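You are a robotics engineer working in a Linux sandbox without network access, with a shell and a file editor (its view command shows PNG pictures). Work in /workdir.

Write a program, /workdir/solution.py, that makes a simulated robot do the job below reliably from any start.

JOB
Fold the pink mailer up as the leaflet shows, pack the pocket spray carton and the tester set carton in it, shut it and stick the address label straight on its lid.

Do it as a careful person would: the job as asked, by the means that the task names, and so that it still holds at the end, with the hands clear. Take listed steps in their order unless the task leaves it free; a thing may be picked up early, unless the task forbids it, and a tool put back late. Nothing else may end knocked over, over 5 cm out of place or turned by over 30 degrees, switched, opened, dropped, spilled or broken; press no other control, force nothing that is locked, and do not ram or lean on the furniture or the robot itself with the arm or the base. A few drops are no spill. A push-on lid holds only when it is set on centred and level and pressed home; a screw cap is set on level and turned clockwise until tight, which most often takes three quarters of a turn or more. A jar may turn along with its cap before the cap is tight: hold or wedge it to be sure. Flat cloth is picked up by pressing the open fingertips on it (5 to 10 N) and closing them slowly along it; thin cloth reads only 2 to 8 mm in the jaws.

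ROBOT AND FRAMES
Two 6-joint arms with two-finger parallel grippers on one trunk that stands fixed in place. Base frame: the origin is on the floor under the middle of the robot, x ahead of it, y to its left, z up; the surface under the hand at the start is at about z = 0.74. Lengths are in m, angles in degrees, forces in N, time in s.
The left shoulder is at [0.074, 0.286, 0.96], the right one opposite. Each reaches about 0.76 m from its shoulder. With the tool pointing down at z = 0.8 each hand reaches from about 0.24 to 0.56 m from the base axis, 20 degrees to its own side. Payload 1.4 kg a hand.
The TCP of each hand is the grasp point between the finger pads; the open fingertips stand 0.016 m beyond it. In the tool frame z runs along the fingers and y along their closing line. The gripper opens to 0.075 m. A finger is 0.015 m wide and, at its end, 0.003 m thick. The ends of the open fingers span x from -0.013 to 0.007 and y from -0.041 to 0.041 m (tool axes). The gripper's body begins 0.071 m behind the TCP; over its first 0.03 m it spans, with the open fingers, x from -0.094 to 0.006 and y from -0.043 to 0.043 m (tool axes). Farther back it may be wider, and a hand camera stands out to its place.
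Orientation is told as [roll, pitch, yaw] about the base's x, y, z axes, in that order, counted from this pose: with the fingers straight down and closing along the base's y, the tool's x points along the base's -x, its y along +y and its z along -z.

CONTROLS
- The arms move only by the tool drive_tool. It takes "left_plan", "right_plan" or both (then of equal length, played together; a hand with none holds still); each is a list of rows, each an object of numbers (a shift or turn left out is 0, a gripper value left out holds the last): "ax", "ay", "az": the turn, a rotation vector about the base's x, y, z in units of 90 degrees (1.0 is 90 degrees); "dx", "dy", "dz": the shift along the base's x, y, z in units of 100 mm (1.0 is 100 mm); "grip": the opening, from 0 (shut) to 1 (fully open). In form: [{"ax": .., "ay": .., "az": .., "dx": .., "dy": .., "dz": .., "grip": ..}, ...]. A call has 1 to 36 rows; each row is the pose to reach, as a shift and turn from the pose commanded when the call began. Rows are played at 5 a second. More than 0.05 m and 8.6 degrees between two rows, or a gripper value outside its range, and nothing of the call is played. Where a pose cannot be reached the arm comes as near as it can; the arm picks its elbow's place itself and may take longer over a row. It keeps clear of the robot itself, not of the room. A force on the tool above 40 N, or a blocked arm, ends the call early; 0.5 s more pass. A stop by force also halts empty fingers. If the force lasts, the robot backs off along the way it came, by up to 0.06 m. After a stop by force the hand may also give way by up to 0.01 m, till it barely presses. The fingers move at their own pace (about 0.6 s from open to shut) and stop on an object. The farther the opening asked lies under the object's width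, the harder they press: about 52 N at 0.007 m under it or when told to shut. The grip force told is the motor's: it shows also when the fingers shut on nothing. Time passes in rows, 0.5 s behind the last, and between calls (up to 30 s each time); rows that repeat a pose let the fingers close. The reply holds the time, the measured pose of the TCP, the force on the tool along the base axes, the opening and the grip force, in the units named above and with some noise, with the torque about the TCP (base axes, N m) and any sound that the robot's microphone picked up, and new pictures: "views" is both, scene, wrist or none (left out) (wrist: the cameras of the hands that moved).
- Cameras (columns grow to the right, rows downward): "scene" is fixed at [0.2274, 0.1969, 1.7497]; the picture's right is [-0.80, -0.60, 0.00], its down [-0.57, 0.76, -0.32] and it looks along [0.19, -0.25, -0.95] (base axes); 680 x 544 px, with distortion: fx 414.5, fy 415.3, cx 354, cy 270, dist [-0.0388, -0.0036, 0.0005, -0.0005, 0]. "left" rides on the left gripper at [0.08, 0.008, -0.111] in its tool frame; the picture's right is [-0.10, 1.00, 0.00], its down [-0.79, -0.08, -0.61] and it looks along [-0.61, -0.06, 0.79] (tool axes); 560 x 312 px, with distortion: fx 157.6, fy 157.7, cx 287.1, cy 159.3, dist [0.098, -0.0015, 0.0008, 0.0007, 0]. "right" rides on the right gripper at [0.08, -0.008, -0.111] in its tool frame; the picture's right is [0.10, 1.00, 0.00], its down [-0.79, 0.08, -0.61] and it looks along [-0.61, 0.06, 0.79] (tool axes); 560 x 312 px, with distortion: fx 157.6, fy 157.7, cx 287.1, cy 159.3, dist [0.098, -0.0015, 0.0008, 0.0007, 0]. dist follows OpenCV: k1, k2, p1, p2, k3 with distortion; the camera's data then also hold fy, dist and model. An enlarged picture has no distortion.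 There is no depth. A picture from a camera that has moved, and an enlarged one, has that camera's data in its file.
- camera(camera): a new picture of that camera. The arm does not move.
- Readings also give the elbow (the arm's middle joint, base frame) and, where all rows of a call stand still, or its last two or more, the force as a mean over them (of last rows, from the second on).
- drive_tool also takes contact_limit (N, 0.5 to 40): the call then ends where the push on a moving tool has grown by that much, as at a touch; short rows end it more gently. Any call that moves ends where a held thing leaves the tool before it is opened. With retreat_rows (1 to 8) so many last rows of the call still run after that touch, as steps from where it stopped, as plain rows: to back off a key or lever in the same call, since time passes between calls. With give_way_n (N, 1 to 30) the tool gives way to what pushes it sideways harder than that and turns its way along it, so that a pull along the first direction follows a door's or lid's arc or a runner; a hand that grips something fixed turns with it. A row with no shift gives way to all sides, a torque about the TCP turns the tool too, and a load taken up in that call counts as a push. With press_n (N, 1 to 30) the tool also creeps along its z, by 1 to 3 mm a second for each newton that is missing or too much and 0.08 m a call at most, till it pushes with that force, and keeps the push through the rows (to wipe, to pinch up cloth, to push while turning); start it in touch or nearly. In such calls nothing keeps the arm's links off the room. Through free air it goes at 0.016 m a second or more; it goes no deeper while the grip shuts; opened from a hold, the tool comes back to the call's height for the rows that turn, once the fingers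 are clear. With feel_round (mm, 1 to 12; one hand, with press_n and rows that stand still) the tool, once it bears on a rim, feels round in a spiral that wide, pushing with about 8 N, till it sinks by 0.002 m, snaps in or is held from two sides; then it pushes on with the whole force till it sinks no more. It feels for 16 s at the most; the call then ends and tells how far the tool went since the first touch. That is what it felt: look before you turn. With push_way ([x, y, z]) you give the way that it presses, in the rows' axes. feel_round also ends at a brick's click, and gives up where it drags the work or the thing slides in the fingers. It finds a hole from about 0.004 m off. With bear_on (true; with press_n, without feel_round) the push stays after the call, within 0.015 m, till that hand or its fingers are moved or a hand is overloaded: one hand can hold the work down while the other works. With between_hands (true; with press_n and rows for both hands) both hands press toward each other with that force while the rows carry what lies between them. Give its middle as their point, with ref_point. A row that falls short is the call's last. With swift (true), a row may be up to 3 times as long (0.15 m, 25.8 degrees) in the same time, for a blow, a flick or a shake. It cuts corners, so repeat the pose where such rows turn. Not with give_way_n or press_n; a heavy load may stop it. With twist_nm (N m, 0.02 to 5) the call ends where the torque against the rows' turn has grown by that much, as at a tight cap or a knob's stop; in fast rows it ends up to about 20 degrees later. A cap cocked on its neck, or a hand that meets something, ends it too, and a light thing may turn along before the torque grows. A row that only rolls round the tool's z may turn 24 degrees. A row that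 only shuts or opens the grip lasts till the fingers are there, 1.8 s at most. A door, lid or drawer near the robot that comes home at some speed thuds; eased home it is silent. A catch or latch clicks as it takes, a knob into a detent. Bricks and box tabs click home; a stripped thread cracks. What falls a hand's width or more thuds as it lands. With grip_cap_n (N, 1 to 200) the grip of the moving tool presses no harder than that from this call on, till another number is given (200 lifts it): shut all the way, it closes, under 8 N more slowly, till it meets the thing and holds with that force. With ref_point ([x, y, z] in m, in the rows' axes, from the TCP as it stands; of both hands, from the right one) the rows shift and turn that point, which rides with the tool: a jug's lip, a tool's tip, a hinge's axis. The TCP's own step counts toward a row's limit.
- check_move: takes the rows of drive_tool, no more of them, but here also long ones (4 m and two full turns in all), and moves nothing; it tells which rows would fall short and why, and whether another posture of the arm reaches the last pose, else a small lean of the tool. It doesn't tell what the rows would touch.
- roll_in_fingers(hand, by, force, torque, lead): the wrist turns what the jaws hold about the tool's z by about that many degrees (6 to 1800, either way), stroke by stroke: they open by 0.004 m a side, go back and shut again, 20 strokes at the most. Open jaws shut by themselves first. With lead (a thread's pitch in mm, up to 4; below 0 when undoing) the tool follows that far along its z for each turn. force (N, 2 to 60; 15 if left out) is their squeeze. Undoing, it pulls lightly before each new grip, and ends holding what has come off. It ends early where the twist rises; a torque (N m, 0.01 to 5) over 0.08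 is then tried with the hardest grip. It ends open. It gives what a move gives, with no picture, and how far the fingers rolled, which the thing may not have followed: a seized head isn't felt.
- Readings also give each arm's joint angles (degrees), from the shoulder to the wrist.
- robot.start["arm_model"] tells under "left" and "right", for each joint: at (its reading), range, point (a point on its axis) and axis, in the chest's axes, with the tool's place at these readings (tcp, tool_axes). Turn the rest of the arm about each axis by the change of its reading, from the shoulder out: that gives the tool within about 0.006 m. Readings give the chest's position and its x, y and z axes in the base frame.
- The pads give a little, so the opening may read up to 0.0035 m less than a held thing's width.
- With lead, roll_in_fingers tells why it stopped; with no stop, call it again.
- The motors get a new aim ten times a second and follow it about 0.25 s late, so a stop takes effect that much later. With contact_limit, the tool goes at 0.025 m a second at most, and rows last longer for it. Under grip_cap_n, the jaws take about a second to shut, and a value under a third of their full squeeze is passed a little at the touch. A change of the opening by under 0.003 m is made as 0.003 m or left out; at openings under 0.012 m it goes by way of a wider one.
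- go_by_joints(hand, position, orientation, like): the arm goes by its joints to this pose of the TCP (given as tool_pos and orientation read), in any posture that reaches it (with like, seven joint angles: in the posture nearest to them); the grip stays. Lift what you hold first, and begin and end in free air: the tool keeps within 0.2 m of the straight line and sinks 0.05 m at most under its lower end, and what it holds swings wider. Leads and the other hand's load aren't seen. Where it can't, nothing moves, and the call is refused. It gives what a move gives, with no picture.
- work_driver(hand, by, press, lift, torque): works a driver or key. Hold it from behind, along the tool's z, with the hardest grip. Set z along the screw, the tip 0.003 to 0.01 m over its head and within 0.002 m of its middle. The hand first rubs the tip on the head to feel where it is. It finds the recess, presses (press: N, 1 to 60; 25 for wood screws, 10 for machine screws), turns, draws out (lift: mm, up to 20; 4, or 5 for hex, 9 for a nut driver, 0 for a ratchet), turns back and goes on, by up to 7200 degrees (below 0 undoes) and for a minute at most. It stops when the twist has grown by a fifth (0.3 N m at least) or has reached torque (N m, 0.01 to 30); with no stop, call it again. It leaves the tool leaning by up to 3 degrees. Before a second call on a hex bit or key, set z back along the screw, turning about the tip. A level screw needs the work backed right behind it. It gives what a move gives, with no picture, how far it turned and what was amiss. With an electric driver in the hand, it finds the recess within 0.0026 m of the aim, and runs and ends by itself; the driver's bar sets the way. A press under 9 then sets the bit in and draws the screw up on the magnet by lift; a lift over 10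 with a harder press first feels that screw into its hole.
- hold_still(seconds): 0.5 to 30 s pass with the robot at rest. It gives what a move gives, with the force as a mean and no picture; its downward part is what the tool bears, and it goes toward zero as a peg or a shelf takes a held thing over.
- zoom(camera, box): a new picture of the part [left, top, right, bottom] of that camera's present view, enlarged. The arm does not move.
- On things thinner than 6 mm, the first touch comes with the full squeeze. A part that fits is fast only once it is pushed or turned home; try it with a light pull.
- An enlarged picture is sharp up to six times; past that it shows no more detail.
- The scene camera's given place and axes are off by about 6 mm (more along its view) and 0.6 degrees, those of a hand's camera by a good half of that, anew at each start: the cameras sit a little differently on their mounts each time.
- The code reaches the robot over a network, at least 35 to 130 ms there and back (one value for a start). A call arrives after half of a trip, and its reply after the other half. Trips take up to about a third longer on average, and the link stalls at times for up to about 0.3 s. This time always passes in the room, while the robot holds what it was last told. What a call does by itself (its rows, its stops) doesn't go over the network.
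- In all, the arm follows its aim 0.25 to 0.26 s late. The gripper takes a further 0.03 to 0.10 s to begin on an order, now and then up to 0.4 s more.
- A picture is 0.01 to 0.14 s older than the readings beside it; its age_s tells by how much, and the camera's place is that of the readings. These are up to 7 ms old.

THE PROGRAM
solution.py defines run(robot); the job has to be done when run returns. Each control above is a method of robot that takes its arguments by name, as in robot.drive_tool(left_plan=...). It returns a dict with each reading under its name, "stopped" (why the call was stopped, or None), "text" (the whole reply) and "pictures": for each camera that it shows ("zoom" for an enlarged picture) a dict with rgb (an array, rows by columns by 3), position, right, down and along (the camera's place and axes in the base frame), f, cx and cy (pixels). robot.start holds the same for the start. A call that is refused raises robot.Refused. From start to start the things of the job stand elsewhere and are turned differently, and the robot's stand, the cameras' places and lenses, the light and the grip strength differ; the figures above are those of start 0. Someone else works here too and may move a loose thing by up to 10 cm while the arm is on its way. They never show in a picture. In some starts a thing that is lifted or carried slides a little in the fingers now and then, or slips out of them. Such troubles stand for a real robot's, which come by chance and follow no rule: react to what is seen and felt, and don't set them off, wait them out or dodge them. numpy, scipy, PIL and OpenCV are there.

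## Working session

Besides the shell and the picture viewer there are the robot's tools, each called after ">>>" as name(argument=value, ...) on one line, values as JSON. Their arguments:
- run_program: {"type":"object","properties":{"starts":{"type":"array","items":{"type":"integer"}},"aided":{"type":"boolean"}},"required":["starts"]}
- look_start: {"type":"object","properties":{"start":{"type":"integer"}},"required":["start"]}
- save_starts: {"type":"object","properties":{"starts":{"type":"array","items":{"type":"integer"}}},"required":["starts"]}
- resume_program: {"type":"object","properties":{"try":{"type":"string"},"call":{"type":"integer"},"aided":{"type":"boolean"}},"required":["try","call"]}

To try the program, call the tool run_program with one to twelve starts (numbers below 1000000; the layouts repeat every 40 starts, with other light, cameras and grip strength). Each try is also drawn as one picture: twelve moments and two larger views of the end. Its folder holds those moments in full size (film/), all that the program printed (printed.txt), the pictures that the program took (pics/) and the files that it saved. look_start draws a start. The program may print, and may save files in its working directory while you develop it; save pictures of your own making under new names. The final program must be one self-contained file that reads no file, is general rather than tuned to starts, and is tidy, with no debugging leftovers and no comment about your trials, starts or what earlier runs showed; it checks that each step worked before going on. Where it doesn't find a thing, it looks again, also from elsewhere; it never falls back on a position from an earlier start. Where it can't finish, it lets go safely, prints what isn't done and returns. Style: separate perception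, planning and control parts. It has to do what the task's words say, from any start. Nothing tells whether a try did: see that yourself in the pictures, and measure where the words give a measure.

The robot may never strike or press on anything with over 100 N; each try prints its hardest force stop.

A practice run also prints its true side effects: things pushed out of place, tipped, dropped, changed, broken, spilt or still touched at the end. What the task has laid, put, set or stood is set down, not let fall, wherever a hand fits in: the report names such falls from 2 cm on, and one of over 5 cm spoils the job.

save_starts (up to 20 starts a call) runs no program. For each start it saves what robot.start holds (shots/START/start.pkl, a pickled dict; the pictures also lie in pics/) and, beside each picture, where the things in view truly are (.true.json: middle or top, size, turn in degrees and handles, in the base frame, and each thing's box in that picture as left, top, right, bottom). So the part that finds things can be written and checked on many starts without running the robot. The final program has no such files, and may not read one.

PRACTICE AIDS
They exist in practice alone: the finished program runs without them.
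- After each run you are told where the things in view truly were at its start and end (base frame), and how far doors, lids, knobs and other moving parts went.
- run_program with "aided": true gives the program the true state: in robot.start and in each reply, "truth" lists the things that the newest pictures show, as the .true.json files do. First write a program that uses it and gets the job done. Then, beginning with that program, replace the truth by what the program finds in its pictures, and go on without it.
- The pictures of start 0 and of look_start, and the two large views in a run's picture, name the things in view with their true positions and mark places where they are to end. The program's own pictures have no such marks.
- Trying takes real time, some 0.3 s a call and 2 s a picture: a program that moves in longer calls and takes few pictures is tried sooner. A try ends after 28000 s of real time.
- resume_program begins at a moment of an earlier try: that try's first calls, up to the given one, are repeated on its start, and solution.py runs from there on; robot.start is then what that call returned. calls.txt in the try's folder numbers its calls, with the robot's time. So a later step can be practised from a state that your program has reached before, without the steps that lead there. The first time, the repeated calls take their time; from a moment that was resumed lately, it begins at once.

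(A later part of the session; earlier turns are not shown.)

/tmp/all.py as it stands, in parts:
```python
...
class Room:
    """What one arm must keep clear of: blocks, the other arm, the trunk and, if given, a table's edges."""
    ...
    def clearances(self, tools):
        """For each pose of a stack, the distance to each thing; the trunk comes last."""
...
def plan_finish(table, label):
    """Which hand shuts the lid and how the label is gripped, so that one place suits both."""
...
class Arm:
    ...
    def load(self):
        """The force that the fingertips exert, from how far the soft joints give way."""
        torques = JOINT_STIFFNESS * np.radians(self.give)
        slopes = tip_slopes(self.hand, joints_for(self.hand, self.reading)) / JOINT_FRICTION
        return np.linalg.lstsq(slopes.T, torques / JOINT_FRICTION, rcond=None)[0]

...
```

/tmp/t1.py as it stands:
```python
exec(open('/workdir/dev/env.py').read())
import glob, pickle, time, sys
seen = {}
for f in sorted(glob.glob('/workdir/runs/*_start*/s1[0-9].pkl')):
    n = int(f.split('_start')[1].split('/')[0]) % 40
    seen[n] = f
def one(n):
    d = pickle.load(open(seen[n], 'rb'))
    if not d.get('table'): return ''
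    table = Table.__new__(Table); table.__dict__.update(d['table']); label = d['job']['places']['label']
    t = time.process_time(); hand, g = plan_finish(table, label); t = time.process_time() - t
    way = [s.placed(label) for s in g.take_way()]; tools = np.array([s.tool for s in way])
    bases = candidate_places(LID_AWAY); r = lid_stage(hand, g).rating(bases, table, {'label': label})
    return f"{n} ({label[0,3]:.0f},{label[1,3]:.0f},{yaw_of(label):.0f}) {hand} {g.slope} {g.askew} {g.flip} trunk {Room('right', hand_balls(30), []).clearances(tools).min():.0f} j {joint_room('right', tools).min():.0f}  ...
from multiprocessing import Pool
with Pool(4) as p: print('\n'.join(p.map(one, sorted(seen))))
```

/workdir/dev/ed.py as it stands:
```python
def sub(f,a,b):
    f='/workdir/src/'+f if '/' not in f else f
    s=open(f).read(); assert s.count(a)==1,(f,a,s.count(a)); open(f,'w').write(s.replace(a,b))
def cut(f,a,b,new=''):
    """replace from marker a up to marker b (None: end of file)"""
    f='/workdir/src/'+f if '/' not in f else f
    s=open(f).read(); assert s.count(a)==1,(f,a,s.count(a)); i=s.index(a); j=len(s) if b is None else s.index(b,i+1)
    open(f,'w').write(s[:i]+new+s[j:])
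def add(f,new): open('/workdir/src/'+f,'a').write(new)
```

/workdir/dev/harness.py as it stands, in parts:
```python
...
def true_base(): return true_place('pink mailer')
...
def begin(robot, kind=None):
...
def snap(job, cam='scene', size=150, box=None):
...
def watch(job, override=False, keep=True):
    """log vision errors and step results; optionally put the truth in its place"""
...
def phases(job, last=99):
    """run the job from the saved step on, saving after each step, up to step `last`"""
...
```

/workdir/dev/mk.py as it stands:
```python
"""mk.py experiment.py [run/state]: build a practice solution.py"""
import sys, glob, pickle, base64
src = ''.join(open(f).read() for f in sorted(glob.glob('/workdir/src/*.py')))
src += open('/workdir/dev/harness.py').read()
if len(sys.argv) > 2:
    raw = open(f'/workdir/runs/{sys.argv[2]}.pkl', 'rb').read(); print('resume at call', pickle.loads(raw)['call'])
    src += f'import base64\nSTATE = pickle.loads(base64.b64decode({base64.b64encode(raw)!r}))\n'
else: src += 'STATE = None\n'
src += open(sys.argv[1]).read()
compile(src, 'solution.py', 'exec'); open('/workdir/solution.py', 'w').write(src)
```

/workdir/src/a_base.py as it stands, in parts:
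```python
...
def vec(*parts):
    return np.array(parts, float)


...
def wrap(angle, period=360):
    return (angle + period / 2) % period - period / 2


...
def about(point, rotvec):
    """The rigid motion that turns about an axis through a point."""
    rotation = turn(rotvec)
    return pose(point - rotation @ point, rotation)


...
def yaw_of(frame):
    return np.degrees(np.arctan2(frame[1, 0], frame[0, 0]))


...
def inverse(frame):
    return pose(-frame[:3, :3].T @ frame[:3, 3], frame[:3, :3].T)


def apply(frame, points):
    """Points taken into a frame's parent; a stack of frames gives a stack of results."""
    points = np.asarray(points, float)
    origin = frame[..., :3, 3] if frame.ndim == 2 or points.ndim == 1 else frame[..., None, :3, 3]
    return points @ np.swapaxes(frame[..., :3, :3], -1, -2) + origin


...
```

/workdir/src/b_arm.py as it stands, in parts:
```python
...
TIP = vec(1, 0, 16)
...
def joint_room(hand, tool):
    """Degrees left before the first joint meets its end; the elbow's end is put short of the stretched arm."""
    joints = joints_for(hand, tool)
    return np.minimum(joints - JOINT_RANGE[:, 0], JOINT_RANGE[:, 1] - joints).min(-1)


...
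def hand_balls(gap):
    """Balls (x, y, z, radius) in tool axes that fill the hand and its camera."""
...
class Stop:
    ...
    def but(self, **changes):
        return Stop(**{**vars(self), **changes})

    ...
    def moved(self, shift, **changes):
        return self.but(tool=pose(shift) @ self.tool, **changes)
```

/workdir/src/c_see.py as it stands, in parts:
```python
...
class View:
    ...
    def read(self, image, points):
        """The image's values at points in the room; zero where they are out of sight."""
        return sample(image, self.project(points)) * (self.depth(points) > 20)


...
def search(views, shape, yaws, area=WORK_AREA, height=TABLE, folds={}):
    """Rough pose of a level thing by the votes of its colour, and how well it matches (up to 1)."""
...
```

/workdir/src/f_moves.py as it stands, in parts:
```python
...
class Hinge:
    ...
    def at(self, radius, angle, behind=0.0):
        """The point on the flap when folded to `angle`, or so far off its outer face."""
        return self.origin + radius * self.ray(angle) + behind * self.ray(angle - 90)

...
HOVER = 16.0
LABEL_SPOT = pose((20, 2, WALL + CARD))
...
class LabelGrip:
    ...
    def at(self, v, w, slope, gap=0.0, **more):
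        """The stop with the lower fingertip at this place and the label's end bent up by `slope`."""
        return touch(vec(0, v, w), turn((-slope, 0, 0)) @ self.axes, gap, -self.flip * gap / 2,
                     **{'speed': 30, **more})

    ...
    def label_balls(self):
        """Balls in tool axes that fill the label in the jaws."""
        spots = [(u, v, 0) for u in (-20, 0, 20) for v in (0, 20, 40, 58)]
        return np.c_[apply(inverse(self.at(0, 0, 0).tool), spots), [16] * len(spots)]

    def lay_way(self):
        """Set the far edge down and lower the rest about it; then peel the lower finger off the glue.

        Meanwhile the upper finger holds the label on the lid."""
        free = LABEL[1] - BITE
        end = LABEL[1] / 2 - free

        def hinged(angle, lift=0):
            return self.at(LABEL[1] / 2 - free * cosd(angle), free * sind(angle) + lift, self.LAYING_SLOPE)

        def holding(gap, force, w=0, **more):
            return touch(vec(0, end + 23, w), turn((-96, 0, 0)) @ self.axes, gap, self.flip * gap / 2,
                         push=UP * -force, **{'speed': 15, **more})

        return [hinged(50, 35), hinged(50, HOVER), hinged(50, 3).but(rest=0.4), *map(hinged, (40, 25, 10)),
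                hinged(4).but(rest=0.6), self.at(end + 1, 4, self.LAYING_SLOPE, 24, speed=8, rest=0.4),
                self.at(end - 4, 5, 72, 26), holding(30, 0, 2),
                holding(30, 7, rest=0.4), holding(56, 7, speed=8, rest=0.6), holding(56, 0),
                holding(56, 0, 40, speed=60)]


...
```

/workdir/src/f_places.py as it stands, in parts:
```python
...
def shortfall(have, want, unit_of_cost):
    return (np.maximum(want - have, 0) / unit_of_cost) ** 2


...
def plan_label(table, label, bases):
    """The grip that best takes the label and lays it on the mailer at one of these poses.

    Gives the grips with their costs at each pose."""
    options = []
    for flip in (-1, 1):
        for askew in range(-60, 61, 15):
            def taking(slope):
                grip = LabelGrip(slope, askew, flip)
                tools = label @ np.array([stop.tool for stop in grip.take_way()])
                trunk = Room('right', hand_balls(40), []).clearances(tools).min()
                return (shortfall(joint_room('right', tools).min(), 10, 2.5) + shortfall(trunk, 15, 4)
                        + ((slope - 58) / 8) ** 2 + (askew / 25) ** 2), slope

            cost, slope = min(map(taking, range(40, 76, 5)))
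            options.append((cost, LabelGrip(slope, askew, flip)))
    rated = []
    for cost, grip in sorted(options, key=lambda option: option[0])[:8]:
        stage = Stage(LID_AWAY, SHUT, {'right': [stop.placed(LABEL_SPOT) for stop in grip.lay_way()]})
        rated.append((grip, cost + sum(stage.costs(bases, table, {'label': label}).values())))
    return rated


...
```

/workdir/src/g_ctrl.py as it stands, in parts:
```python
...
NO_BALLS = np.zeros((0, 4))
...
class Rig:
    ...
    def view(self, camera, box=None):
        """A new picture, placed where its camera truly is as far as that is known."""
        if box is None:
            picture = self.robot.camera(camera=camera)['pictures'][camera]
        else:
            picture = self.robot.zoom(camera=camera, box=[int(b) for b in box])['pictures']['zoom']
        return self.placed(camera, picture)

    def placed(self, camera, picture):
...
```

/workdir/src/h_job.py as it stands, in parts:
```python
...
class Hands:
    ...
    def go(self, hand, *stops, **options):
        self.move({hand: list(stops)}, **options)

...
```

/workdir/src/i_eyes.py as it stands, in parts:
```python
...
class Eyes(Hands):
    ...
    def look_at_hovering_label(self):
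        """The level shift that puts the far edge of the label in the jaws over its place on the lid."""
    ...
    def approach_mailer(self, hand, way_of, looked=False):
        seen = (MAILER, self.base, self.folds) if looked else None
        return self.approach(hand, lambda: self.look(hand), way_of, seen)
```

```bash
cd /workdir; python - <<'E'
exec(open('/workdir/dev/ed.py').read())
f='f_places.py'
sub(f,"for askew in range(-60, 61, 15):","for askew in (0, -15, 15, -30, 30, -45, 45, -53, 53, -60, 60):")
sub(f,"trunk = Room('right', hand_balls(40), []).clearances(tools).min()","trunk = Room('right', hand_balls(30), []).clearances(tools).min()")
sub(f,"shortfall(trunk, 15, 4)","shortfall(trunk, 26, 3)")
E
sed -i 's/p.map(one, sorted(seen))/p.map(one, [4, 9, 18, 11, 15, 25])/; s/Pool(4)/Pool(2)/' /tmp/t1.py; OMP_NUM_THREADS=1 OPENBLAS_NUM_THREADS=1 python /tmp/t1.py
```

```text
4 (230,-316,-67) left 75 -45 1 trunk 20 j 11 rating 1.3 t 10.5
9 (272,-264,-78) left 70 -15 -1 trunk 22 j 12 rating 0.1 t 10.3
18 (282,-254,-88) left 70 0 -1 trunk 29 j 17 rating 0.0 t 8.7
11 (319,-286,-90) left 60 0 -1 trunk 32 j 10 rating 0.0 t 8.4
15 (314,-313,-104) left 60 0 -1 trunk 41 j 13 rating 0.0 t 12.7
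25 (364,-314,-83) left 60 0 -1 trunk 55 j 15 rating 0.0 t 12.3
```

```bash
cd /workdir; cat dev/x1.py; cat > dev/x4.py <<'E'
def run(robot):
    job = begin(robot); watch(job); OPT['verbose'] = True
    job.label_grip = plan_finish(job.table, job.places['label'])[1]; g = job.label_grip; print(g.slope, g.askew, g.flip)
    phases(job)
E
python dev/mk.py dev/x4.py 203_start124/s22
```

```text
def run(robot):
    job = begin(robot); watch(job); phases(job); snap(job, size=110)
    if 'address label' in SEEN: log(str(SEEN['address label']))
resume at call 502
```

>>> resume_program(try="203_start124", call=502, aided=true)

```text
start 124: the program ran to its end; ended at 1148 s after 64 calls; force stops 0; side effects: none; picture: runs/206_start124/film.png
truly, at the start (base frame, m): pink mailer middle [0.289, 0.006, 0.741], turned -83.0 degrees; pocket spray carton middle [0.242, 0.289, 0.749], turned -132.0 degrees; pink mailer inside top [0.293, 0.006, 0.742], turned -83.0 degrees; tester set carton middle [0.52, 0.275, 0.748], turned 1.0 degrees; address label middle [0.23, -0.312, 0.815], turned -67.0 degrees; pink mailer left inner wall middle [0.266, 0.184, 0.741], turned to 0.0 degrees (shut 90.0, open 0.0); pink mailer left wall top middle [0.27, 0.153, 0.741], turned to -0.0 degrees (shut 90.0, open 0.0); pink mailer left back ear middle [0.354, 0.121, 0.741], turned to 0.0 degrees (shut 90.0, open 0.0); pink mailer left outer wall middle [0.274, 0.121, 0.741], turned to -0.0 degrees (shut 90.0, open 0.0); pink mailer left lid wing middle [0.436, 0.124, 0.741], turned to 0.0 degrees (shut 90.0, open 0.0); pink mailer right front ear middle [0.224, -0.11, 0.741], turned to -0.0 degrees (shut 90.0, open 0.0); pink mailer right outer wall middle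 [0.303, -0.11, 0.741], turned to -0.0 degrees (shut 90.0, open 0.0); pink mailer left front ear middle [0.197, 0.102, 0.741], turned to -0.0 degrees (shut 90.0, open 0.0); pink mailer right wall top middle [0.307, -0.142, 0.741], turned to -0.0 degrees (shut 90.0, open 0.0); pink mailer front wall middle [0.209, -0.004, 0.741], turned to 0.0 degrees (shut 90.0, open 0.0); pink mailer right inner wall middle [0.311, -0.173, 0.741], turned to -0.0 degrees (shut 90.0, open 0.0)
truly, at the end (base frame, m): pink mailer middle [0.355, 0.0, 0.741], turned -83.0 degrees; address label middle [0.356, -0.013, 0.799], turned -70.0 degrees; label feeder middle [0.27, -0.295, 0.777], turned -67.0 degrees; pink mailer right wall top middle [0.365, -0.084, 0.8], turned to 93.3 degrees (shut 90.0, open 0.0); pink mailer right front ear middle [0.336, -0.087, 0.769], turned to 89.4 degrees (shut 90.0, open 0.0); pink mailer left wall top middle [0.345, 0.084, 0.8], turned to 83.7 degrees (shut 90.0, open 0.0); pink mailer right outer wall middle [0.365, -0.086, 0.771], turned to 89.5 degrees (shut 90.0, open 0.0)
truly, parts that move: pink mailer left inner wall turns from 90 (shut) to 0 (open) degrees: 0 at the start, 0 to 95.6 on the way, 95.6 at the end; pink mailer left wall top turns from 90 (shut) to 0 (open) degrees: -0 at the start, -0 to 83.7 on the way, 83.7 at the end; pink mailer left back ear turns from 90 (shut) to 0 (open) degrees: 0 at the start, 0 to 0 on the way, 0 at the end; pink mailer left outer wall turns from 90 (shut) to 0 (open) degrees: -0 at the start, -0 to 89.6 on the way, 89.6 at the end; pink mailer left lid wing turns from 90 (shut) to 0 (open) degrees: 0 at the start, 0 to 102.1 on the way, 102.1 at the end; pink mailer right front ear turns from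 90 (shut) to 0 (open) degrees: -0 at the start, -0 to 89.4 on the way, 89.4 at the end; pink mailer right outer wall turns from 90 (shut) to 0 (open) degrees: -0 at the start, -0 to 89.6 on the way, 89.5 at the end; pink mailer left front ear turns from 90 (shut) to 0 (open) degrees: -0 at the start, -0 to 89.4 on the way, 89.4 at the end
75 -45 1
take_label r<3,-6,1 w-90/102> la<1,-7,1> MOVED la<1,-7,1> 
[s23 523]
lay_label 
[s24 530]
FAIL press_label: the label does not lie straight on the lid la<2,-2,-1> on(14,-0,12) la<4,-1,-1> on(14,-1,12) 
FAIL press_label: the label does not lie straight on the lid CLEAR@542(the label does not lie straight on the lid) la<2,-2,-1> on(14,-1,11) la<4,-1,-1> on(14,-1,12) 
GAVE UP in step 25: the label does not lie straight on the lid
END t=1148 i-96 t-84 sp(-0,14,-179)z11 te(-0,8,1)z29 la(13,-1,13)z59
```

```bash
cd /workdir; sed -n '/def look_at_hovering_label/,/def approach(/p' src/i_eyes.py; ls runs/206_start124/pics | grep png | tr '\n' ' '; sed -n 500,545p runs/206_start124/calls.txt | cut -c1-110; cat dev/mont.py
```

```text
    def look_at_hovering_label(self):
        """The level shift that puts the far edge of the label in the jaws over its place on the lid."""
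        shape, meant = SHAPES['label'], self.base @ LABEL_HOVERING
        view = self.rig.view('scene', self.overviews[-1].box_round(apply(self.base, BASE_CORNERS * 1.4 + UP * WALL)))
        found, agreed = refine_with_height(view, shape, meant, 20, 1.5)
        view.clear &= 1 - view.cover([apply(found, shape.faces['top'].outline * 1.2)])
        base = refine([view], MAILER, self.base, self.folds)[0]
        return (apply(base @ LABEL_HOVERING, FAR_EDGE) - apply(found, FAR_EDGE)) * (1, 1, 0) * (agreed > 12)

    def look_at_lid(self):
        """Find the label that lies on the shut mailer, and the mailer under it."""
        for inward in (0, 25):
            meant = self.base @ LABEL_SPOT
            views = [self.view_of('right', meant[:3, 3], inward)]
            found = locate(views, SHAPES['label'], meant)
            if found:
                bases = self.base, found[0] @ inverse(LABEL_SPOT)
                self.base = max((refine(views, MAILER, base, self.folds) for base in bases),
                                key=lambda fit: fit[2])[0]
                return SHAPES['label'], found[0], {}
        raise Failure('the label is not seen on the lid')

    def approach(self, hand, sight, way_of, seen=None):
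558_scene.png 561_right.png 562_scene.png 565_right.png 568_right.png 569_scene.png 572_right.png 575_right.png 577_right.png 580_right.png 582_zoom.png 587_right.png 590_right.png 597_right.png 598_zoom.png 605_right.png 608_right.png 614_right.png 619_left.png 620_right.png 621_scene.png 500 999.0 s camera
501 999.2 s check_move
502 1002.6 s drive_tool
503 1003.7 s hold_still
504 1003.7 s camera
505 1021.5 s check_move
506 1024.8 s drive_tool
507 1024.8 s camera
508 1025.3 s camera
509 1025.6 s check_move
510 1028.0 s drive_tool
511 1028.1 s camera
512 1028.4 s check_move
513 1032.0 s drive_tool
514 1032.0 s camera
515 1032.1 s camera
516 1032.3 s check_move
517 1035.9 s drive_tool
518 1035.9 s camera
519 1036.1 s check_move
520 1039.7 s drive_tool
521 1039.7 s camera
522 1047.7 s drive_tool
523 1047.7 s camera
524 1048.5 s check_move
525 1054.5 s drive_tool
526 1054.6 s camera
527 1056.2 s drive_tool
528 1056.2 s zoom
529 1064.3 s drive_tool
530 1070.3 s drive_tool
531 1070.5 s check_move
532 1075.7 s drive_tool
533 1075.8 s camera
534 1076.4 s check_move
535 1077.9 s drive_tool
536 1078.0 s camera
537 1086.0 s drive_tool
538 1093.8 s drive_tool
539 1101.1 s drive_tool
540 1101.3 s check_move
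541 1103.1 s drive_tool
542 1103.1 s camera
543 1103.7 s zoom
544 1104.5 s drive_tool
545 1105.3 s drive_tool
import sys,glob
from PIL import Image,ImageDraw
cols=int(sys.argv[1]); W=int(sys.argv[2]); fs=sys.argv[3:]
ims=[Image.open(f).convert('RGB') for f in fs]
ims=[i.resize((W,int(i.height*W/i.width)),Image.LANCZOS) for i in ims]
rows=[ims[i:i+cols] for i in range(0,len(ims),cols)]
M=Image.new('RGB',(W*cols,sum(max(i.height for i in r) for r in rows)));y=0;k=0
for r in rows:
    for j,i in enumerate(r):
        M.paste(i,(j*W,y)); ImageDraw.Draw(M).text((j*W+3,y+3),fs[k].split('/')[-1][:-4],fill=(255,255,0)); k+=1
    y+=max(i.height for i in r)
M.save('/tmp/m.png'); print(M.size)
```

```bash
cd /workdir/runs/206_start124/pics; python /workdir/dev/mont.py 3 480 575_right.png 577_right.png 580_right.png 582_zoom.png 587_right.png 590_right.png
```

```text
(1440, 651)
```

View /tmp/m.png

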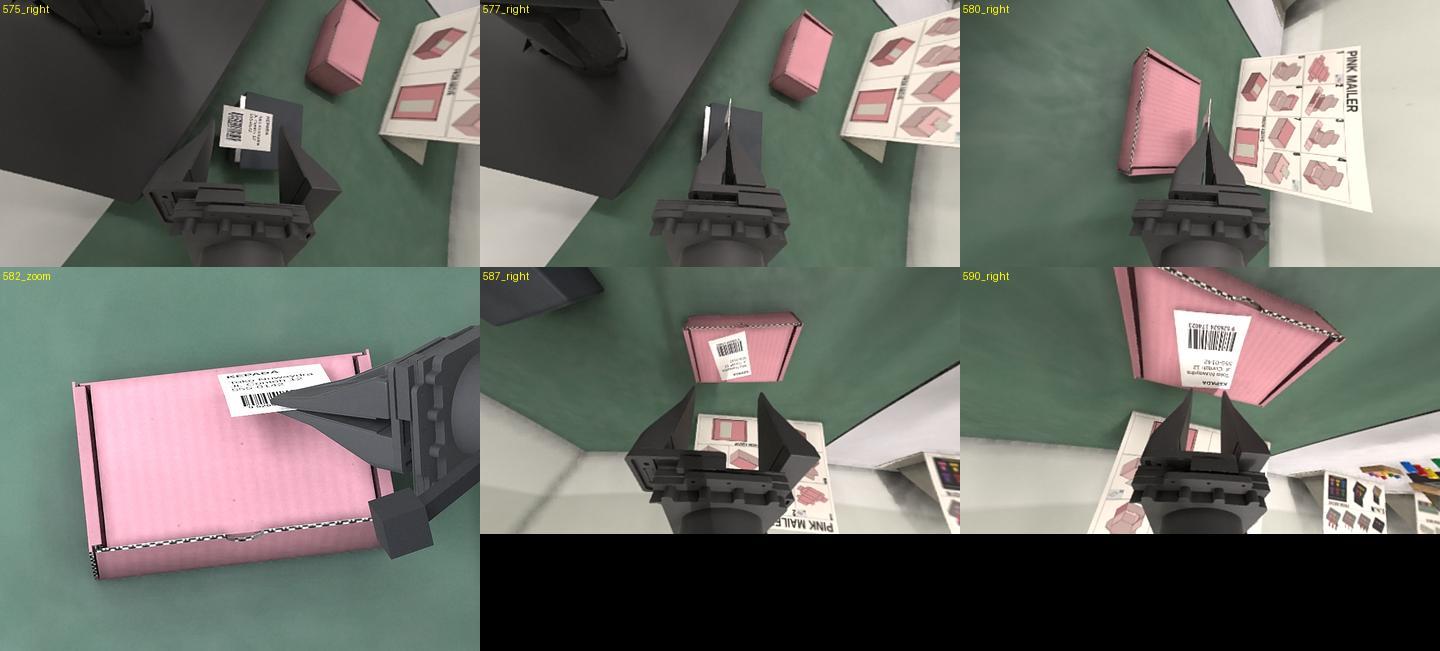

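```bash
cd /workdir; for d in runs/19[0-9]_start* runs/20[0-6]_start* runs/18[0-9]_start*; do l=$(grep -h -o "^END.*la(.*)z5[0-9]" $d/printed.txt 2>/dev/null | grep -o "la([^)]*)"); if [ -n "$l" ]; then n=${d##*start}; g=$(python -c "
import pickle,glob
f=sorted(glob.glob('$d/s2[0-9].pkl'))
print(pickle.load(open(f[-1],'rb')).get('grip') if f else '')"); echo "$(basename $d) L$((n%40)) $g $l"; fi; done | column -c 200
```

```text
bash: column: command not found
```

```bash
cd /workdir; python - <<'E'
import glob,re,pickle
o=[]
for d in sorted(glob.glob('runs/*_start*')):
    if int(d[5:8])<175: continue
    try: t=open(d+'/printed.txt').read()
    except: continue
    m=re.search(r'END.*(la\([^)]*\))z5\d',t)
    if m:
        f=sorted(glob.glob(d+'/s2[0-9].pkl')); g=pickle.load(open(f[-1],'rb')).get('grip') if f else ''
        o.append((str(g),f"{d[5:8]}L{int(d.split('start')[1])%40} {m[1]}"))
import itertools
for k,v in itertools.groupby(sorted(o),key=lambda x:x[0]): print(k,'; '.join(x[1] for x in v))
E
grep -n "LABEL_HOVERING\|FAR_EDGE\|^BITE\|^HOVER\|^LABEL\|^FEEDER" src/*.py | head -20; grep -n "def touch" -A8 src/*.py
```

```text
(60, -15, 1) 183L1 la(21,2,-0); 203L1 la(19,3,-1)
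(60, -30, 1) 183L8 la(20,2,-0); 186L13 la(20,1,1); 190L24 la(19,1,0)
(60, 0, -1) 177L10 la(25,4,-0); 177L20 la(19,6,-0); 177L21 la(20,4,0); 177L21 la(21,7,1); 177L25 la(24,2,-0); 183L2 la(20,2,-1); 183L3 la(21,5,1); 183L5 la(22,-1,-1); 183L7 la(20,7,3); 186L0 la(22,-1,0); 186L11 la(22,4,-0); 186L12 la(20,3,0); 190L15 la(20,0,0); 190L16 la(21,1,-1); 190L17 la(22,3,-1); 190L19 la(23,3,0); 190L22 la(22,1,-2); 203L0 la(22,-0,-0); 203L14 la(22,1,0); 203L2 la(22,6,0); 203L3 la(17,2,-1); 203L5 la(21,4,0); 203L7 la(22,4,0)
(60, 15, -1) 177L6 la(23,1,-1); 203L6 la(22,2,0)
(65, -45, 1) 186L4 la(18,0,0)
(65, 0, -1) 203L18 la(22,5,1)
(70, 0, -1) 188L9 la(22,5,-0)
(75, -45, 1) 206L4 la(13,-1,13)
src/a_base.py:192:LABEL = vec(60, 80)
src/a_base.py:193:FEEDER = vec(120, 118, 75)
src/a_base.py:194:FEEDER_BEHIND_LABEL = 43.0
src/f_moves.py:363:BITE = 16.0
src/f_moves.py:364:HOVER = 16.0
src/f_moves.py:365:LABEL_SPOT = pose((20, 2, WALL + CARD))
src/f_moves.py:366:FAR_EDGE = vec(0, LABEL[1] / 2, 0)
src/f_moves.py:367:LABEL_HOVERING = pose(UP * HOVER) @ LABEL_SPOT @ about(FAR_EDGE, (-52, 0, 0))
src/i_eyes.py:167:        shape, meant = SHAPES['label'], self.base @ LABEL_HOVERING
src/i_eyes.py:172:        return (apply(base @ LABEL_HOVERING, FAR_EDGE) - apply(found, FAR_EDGE)) * (1, 1, 0) * (agreed > 12)
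src/f_moves.py:43:def touch(point, rotation, gap=0.0, across=0.0, **more):
src/f_moves.py-44-    return Stop(tip_at(point, rotation, across), gap, **more)
src/f_moves.py-45-
src/f_moves.py-46-
src/f_moves.py-47-def press_on(point, rotation, force):
src/f_moves.py-48-    """Come down gently on a point and push."""
src/f_moves.py-49-    down = touch(point, rotation, speed=LANDING)
src/f_moves.py-50-    return [down.moved(UP * 14), down, down.but(push=UP * -force)]
src/f_moves.py-51-
```

```bash
cd /workdir; cat > dev/x4.py <<'E'
def run(robot):
    job = begin(robot); watch(job); OPT['verbose'] = True
    def show(tag):
        job.rig.view('scene'); job.rig.view('right'); t = SEEN['address label']; b = true_base()
        print(tag, apply(inverse(b), vec(*t['centre']) * 1000).round(), round(wrap(t['yaw'] - yaw_of(b))), t.get('tilt'), 'lag', (inverse(b)[:3, :3] @ arm.lag).round(), 'gap', round(arm.gap, 1), 'j', round(joint_room('right', arm.reading)))
    arm, way = job.rig['right'], [stop.placed(LABEL_SPOT) for stop in job.label_grip.lay_way()]
    arm.cargo = job.label_grip.label_balls()
    hover, *rest = job.approach_mailer('right', lambda: way, True)
    arm.cargo = NO_BALLS
    job.go('right', hover); show('hover'); print(SEEN['address label'])
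    shift = job.look_at_hovering_label(); print('shift', inverse(job.base)[:3, :3] @ shift)
    for k, stop in enumerate([hover, *rest]):
        job.go('right', stop.moved(shift)); show(k)
        if k in (0, 2, 5, 6, 7, 9): snap(job, size=90)
E
python dev/mk.py dev/x4.py 206_start124/s23
```

```text
resume at call 523
```

>>> resume_program(try="206_start124", call=523, aided=true)

```text
start 124: the program ran to its end; ended at 1082 s after 54 calls; force stops 0; side effects: none; picture: runs/207_start124/film.png
truly, at the start (base frame, m): pink mailer middle [0.289, 0.006, 0.741], turned -83.0 degrees; pocket spray carton middle [0.242, 0.289, 0.749], turned -132.0 degrees; pink mailer inside top [0.293, 0.006, 0.742], turned -83.0 degrees; tester set carton middle [0.52, 0.275, 0.748], turned 1.0 degrees; address label middle [0.23, -0.312, 0.815], turned -67.0 degrees; pink mailer left inner wall middle [0.266, 0.184, 0.741], turned to 0.0 degrees (shut 90.0, open 0.0); pink mailer left wall top middle [0.27, 0.153, 0.741], turned to -0.0 degrees (shut 90.0, open 0.0); pink mailer left back ear middle [0.354, 0.121, 0.741], turned to 0.0 degrees (shut 90.0, open 0.0); pink mailer left outer wall middle [0.274, 0.121, 0.741], turned to -0.0 degrees (shut 90.0, open 0.0); pink mailer left lid wing middle [0.436, 0.124, 0.741], turned to 0.0 degrees (shut 90.0, open 0.0); pink mailer right front ear middle [0.224, -0.11, 0.741], turned to -0.0 degrees (shut 90.0, open 0.0); pink mailer right outer wall middle [0.303, -0.11, 0.741], turned to -0.0 degrees (shut 90.0, open 0.0); pink mailer left front ear middle [0.197, 0.102, 0.741], turned to -0.0 degrees (shut 90.0, open 0.0); pink mailer right wall top middle [0.307, -0.142, 0.741], turned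 to -0.0 degrees (shut 90.0, open 0.0); pink mailer front wall middle [0.209, -0.004, 0.741], turned to 0.0 degrees (shut 90.0, open 0.0); pink mailer right inner wall middle [0.311, -0.173, 0.741], turned to -0.0 degrees (shut 90.0, open 0.0)
truly, at the end (base frame, m): pink mailer middle [0.355, 0.001, 0.741], turned -83.0 degrees; address label middle [0.359, -0.017, 0.8], turned -83.0 degrees; pink mailer lid middle [0.356, 0.001, 0.798], turned to 91.4 degrees (shut 90.0, open 0.0); pink mailer right wall top middle [0.365, -0.083, 0.8], turned to 93.2 degrees (shut 90.0, open 0.0); pink mailer tuck flap middle [0.307, -0.004, 0.769], turned to 88.1 degrees (shut 90.0, open 0.0); pink mailer front wall middle [0.304, -0.005, 0.77], turned to 89.3 degrees (shut 90.0, open 0.0); pink mailer right lid wing middle [0.364, -0.073, 0.776], turned to 96.6 degrees (shut 90.0, open 0.0); pink mailer right inner wall middle [0.365, -0.079, 0.771], turned to 86.1 degrees (shut 90.0, open 0.0); pink mailer right front ear middle [0.336, -0.086, 0.769], turned to 89.4 degrees (shut 90.0, open 0.0); pink mailer right outer wall middle [0.365, -0.086, 0.771], turned to 89.5 degrees (shut 90.0, open 0.0); pink mailer back wall middle [0.406, 0.007, 0.771], turned to 91.1 degrees (shut 90.0, open 0.0); pink mailer left wall top middle [0.346, 0.085, 0.8], turned to 83.6 degrees (shut 90.0, open 0.0); pink mailer left lid wing middle [0.348, 0.074, 0.777], turned to 102.1 degrees (shut 90.0, open 0.0); pink mailer left inner wall middle [0.346, 0.082, 0.772], turned to 95.6 degrees (shut 90.0, open 0.0); pink mailer left front ear middle [0.317, 0.082, 0.769], turned to 89.4 degrees (shut 90.0, open 0.0); pink mailer left outer wall middle [0.345, 0.088, 0.771], turned to 89.6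 degrees (shut 90.0, open 0.0)
truly, parts that move: pink mailer left inner wall turns from 90 (shut) to 0 (open) degrees: 0 at the start, 0 to 95.6 on the way, 95.6 at the end; pink mailer left wall top turns from 90 (shut) to 0 (open) degrees: -0 at the start, -0 to 83.6 on the way, 83.6 at the end; pink mailer left back ear turns from 90 (shut) to 0 (open) degrees: 0 at the start, 0 to 0 on the way, 0 at the end; pink mailer left outer wall turns from 90 (shut) to 0 (open) degrees: -0 at the start, -0 to 89.6 on the way, 89.6 at the end; pink mailer left lid wing turns from 90 (shut) to 0 (open) degrees: 0 at the start, 0 to 102.1 on the way, 102.1 at the end; pink mailer right front ear turns from 90 (shut) to 0 (open) degrees: -0 at the start, -0 to 89.4 on the way, 89.4 at the end; pink mailer right outer wall turns from 90 (shut) to 0 (open) degrees: -0 at the start, -0 to 89.9 on the way, 89.5 at the end; pink mailer left front ear turns from 90 (shut) to 0 (open) degrees: -0 at the start, -0 to 89.4 on the way, 89.4 at the end
hover [ 20.   3. 108.] 2 53 lag [ 0. -2. -1.] gap 0.4 j 14
{'name': 'address label', 'centre': [0.372, -0.025, 0.848], 'size': [0.06, 0.08, 0.0], 'yaw': -82.0, 'tilt': 53, 'foot_top_z': [0.816, 0.879]}
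shift [-6.8  3.8  0. ]
0 [ 15.   5. 107.] 1 52 lag [-1.  0. -0.] gap 0.4 j 13
1 [14.  7. 94.] 2 52 lag [-0. -1. -1.] gap 0.4 j 13
2 [14.  4. 88.] 1 42 lag [ 0. -2. -1.] gap 0.4 j 13
3 [15. -0. 80.] 2 27 lag [ 0. -2. -0.] gap 0.4 j 13
4 [14. -3. 73.] 2 7 lag [ 0. -2. -2.] gap 0.4 j 12
5 [12. -4. 73.] 1 15 lag [  3.  -4. -11.] gap 0.4 j 12
6 [13. -4. 74.] 1 25 lag [  5.  -7. -13.] gap 24.0 j 12
7 [12. -4. 74.] 1 22 lag [ 3. -2. -3.] gap 26.8 j 9
8 [12. -2. 70.] 1 2 lag [ 2. -1. -2.] gap 29.6 j 9
9 [12. -2. 70.] 1 3 lag [ 3. -3. -5.] gap 29.6 j 9
10 [13. -8. 60.] 1 3 lag [ 3. -7. -4.] gap 56.0 j 9
11 [13. -8. 60.] 1 3 lag [ 4. -4. -5.] gap 56.0 j 8
12 [13. -8. 60.] 1 3 lag [1. 1. 1.] gap 56.0 j 8
```

```bash
cd /workdir; python - <<'E'
exec(open('/workdir/dev/ed.py').read())
f='f_moves.py'
sub(f,'''        Meanwhile the upper finger holds the label on the lid."""''','''        Meanwhile the upper finger holds the label on the lid. A hand that comes far askew rolls up off the lid."""''')
sub(f,'''        return [hinged(50, 35), hinged(50, HOVER), hinged(50, 3).but(rest=0.4), *map(hinged, (40, 25, 10)),
                hinged(4).but(rest=0.6), self.at(end + 1, 4, self.LAYING_SLOPE, 24, speed=8, rest=0.4),
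                self.at(end - 4, 5, 72, 26), holding(30, 0, 2),
                holding(30, 7, rest=0.4), holding(56, 7, speed=8, rest=0.6), holding(56, 0),
                holding(56, 0, 40, speed=60)]
''','''        def rolled(stop):
            roll = self.askew - np.clip(self.askew, -30, 30)
            return stop.but(tool=about(apply(stop.tool, TIP), (0, roll, 0)) @ stop.tool)

        near_lid = [hinged(10), hinged(4).but(rest=0.6), self.at(end + 1, 4, self.LAYING_SLOPE, 24, speed=8, rest=0.4),
                    self.at(end - 4, 5, 72, 26), holding(30, 0, 2), holding(30, 7, rest=0.4),
                    holding(56, 7, speed=8, rest=0.6), holding(56, 0), holding(56, 0, 40, speed=60)]
        return [hinged(50, 35), hinged(50, HOVER), hinged(50, 3).but(rest=0.4), hinged(40), hinged(25),
                *map(rolled, near_lid)]
''')
E
grep -n "def about" -A4 src/a_base.py; grep -n "def tip_at" -A5 src/*.py
cat > dev/x4.py <<'E'
def run(robot):
    job = begin(robot); watch(job); OPT['verbose'] = True
    phases(job)
E
python dev/mk.py dev/x4.py 206_start124/s23
```

```text
70:def about(point, rotvec):
71-    """The rigid motion that turns about an axis through a point."""
72-    rotation = turn(rotvec)
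73-    return pose(point - rotation @ point, rotation)
74-
src/b_arm.py:76:def tip_at(point, rotation, across=0.0):
src/b_arm.py-77-    """The tool pose with the fingertips at a point, or the spot `across` from their middle."""
src/b_arm.py-78-    return pose(point - rotation @ (TIP + (0, across, 0)), rotation)
src/b_arm.py-79-
src/b_arm.py-80-
src/b_arm.py-81-def tip_slopes(hand, joints):
resume at call 523
```

>>> resume_program(try="206_start124", call=523, aided=true)

```text
start 124: the program ran to its end; ended at 1133 s after 28 calls; force stops 0; side effects: none; picture: runs/208_start124/film.png
truly, at the start (base frame, m): pink mailer middle [0.289, 0.006, 0.741], turned -83.0 degrees; pocket spray carton middle [0.242, 0.289, 0.749], turned -132.0 degrees; pink mailer inside top [0.293, 0.006, 0.742], turned -83.0 degrees; tester set carton middle [0.52, 0.275, 0.748], turned 1.0 degrees; address label middle [0.23, -0.312, 0.815], turned -67.0 degrees; pink mailer left inner wall middle [0.266, 0.184, 0.741], turned to 0.0 degrees (shut 90.0, open 0.0); pink mailer left wall top middle [0.27, 0.153, 0.741], turned to -0.0 degrees (shut 90.0, open 0.0); pink mailer left back ear middle [0.354, 0.121, 0.741], turned to 0.0 degrees (shut 90.0, open 0.0); pink mailer left outer wall middle [0.274, 0.121, 0.741], turned to -0.0 degrees (shut 90.0, open 0.0); pink mailer left lid wing middle [0.436, 0.124, 0.741], turned to 0.0 degrees (shut 90.0, open 0.0); pink mailer right front ear middle [0.224, -0.11, 0.741], turned to -0.0 degrees (shut 90.0, open 0.0); pink mailer right outer wall middle [0.303, -0.11, 0.741], turned to -0.0 degrees (shut 90.0, open 0.0); pink mailer left front ear middle [0.197, 0.102, 0.741], turned to -0.0 degrees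 (shut 90.0, open 0.0); pink mailer right wall top middle [0.307, -0.142, 0.741], turned to -0.0 degrees (shut 90.0, open 0.0); pink mailer front wall middle [0.209, -0.004, 0.741], turned to 0.0 degrees (shut 90.0, open 0.0); pink mailer right inner wall middle [0.311, -0.173, 0.741], turned to -0.0 degrees (shut 90.0, open 0.0)
truly, at the end (base frame, m): pink mailer middle [0.36, 0.001, 0.741], turned -84.0 degrees; address label middle [0.367, -0.023, 0.799], turned -86.0 degrees; label feeder middle [0.27, -0.295, 0.777], turned -67.0 degrees; pink mailer right wall top middle [0.369, -0.083, 0.8], turned to 94.0 degrees (shut 90.0, open 0.0); pink mailer right front ear middle [0.34, -0.086, 0.769], turned to 89.4 degrees (shut 90.0, open 0.0); pink mailer left wall top middle [0.352, 0.085, 0.8], turned to 83.6 degrees (shut 90.0, open 0.0)
truly, parts that move: pink mailer left inner wall turns from 90 (shut) to 0 (open) degrees: 0 at the start, 0 to 95.6 on the way, 95.6 at the end; pink mailer left wall top turns from 90 (shut) to 0 (open) degrees: -0 at the start, -0 to 83.6 on the way, 83.6 at the end; pink mailer left back ear turns from 90 (shut) to 0 (open) degrees: 0 at the start, 0 to 0 on the way, 0 at the end; pink mailer left outer wall turns from 90 (shut) to 0 (open) degrees: -0 at the start, -0 to 89.6 on the way, 89.6 at the end; pink mailer left lid wing turns from 90 (shut) to 0 (open) degrees: 0 at the start, 0 to 102.1 on the way, 102.1 at the end; pink mailer right front ear turns from 90 (shut) to 0 (open) degrees: -0 at the start, -0 to 89.4 on the way, 89.4 at the end; pink mailer right outer wall turns from 90 (shut) to 0 (open) degrees: -0 at the start, -0 to 89.6 on the way, 89.6 at the end; pink mailer left front ear turns from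 90 (shut) to 0 (open) degrees: -0 at the start, -0 to 89.4 on the way, 89.4 at the end
lay_label 
[s24 532]
press_label la<3,-1,1> on(24,4,-1) la<3,-1,1> on(24,3,-1) 
[s25 544]
END t=1133 i+85 i-96 t-84 sp(-0,9,-178)z11 te(0,3,2)z29 la(25,4,-2)z59
```

```bash
cd /workdir; cat src/*.py > solution.py; python - <<'E'
import ast,re,collections
s=open('/workdir/solution.py').read()
print(len(s.splitlines()), [ (i+1,len(l)) for i,l in enumerate(s.splitlines()) if len(l)>120])
t=ast.parse(s)
names=[]
for n in ast.walk(t):
    if isinstance(n,(ast.FunctionDef,ast.ClassDef)): names.append(n.name)
for n in t.body:
    if isinstance(n,ast.Assign):
        names+= [x.id for tg in n.targets for x in ast.walk(tg) if isinstance(x,ast.Name)]
    if isinstance(n,(ast.Import,ast.ImportFrom)): names+=[(a.asname or a.name) for a in n.names]
print([n for n in set(names) if len(re.findall(r'\b'+re.escape(n)+r'\b',s))<2])
print(re.findall(r'.*(?:open\(|print\(|pickle|truth).*',s))
E
python -m pyflakes solution.py 2>&1 | head; head -30 solution.py
```

```text
2736 []
['__getitem__', 'run']
['    def reopen(self):', '    """One arm: what its motors read, what it was told, and how far both are from the truth."""', '        way = self.approach_mailer(hand, lambda: LidWays(hand, self.folds).reopen())', '        print(f\'Stopped: {trouble}. Not done: {", ".join(to_do)}.\')']
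python3.13: No module named pyflakes
"""Fold the pink mailer, pack both cartons, shut it and stick the label on its lid.

All lengths inside the program are millimetres and all angles degrees.
Mailer axes: u to the right, v from the front wall towards the lid, w upwards.
"""
import re
from contextlib import contextmanager, suppress
from itertools import chain

import cv2
import numpy as np
from scipy.spatial import ConvexHull, cKDTree
from scipy.spatial.transform import Rotation

# ============================================================== geometry

TABLE = 740.0
HANDS = ('left', 'right')
SIDE = {'left': 1, 'right': -1}
OTHER = {'left': 'right', 'right': 'left'}
MARK = {'left': '-', 'right': '+'}
DOWN = np.diag([-1.0, 1.0, -1.0])


class Failure(Exception):
    """A step that could not be made to work."""


def require(condition, complaint):
    if not condition:
```

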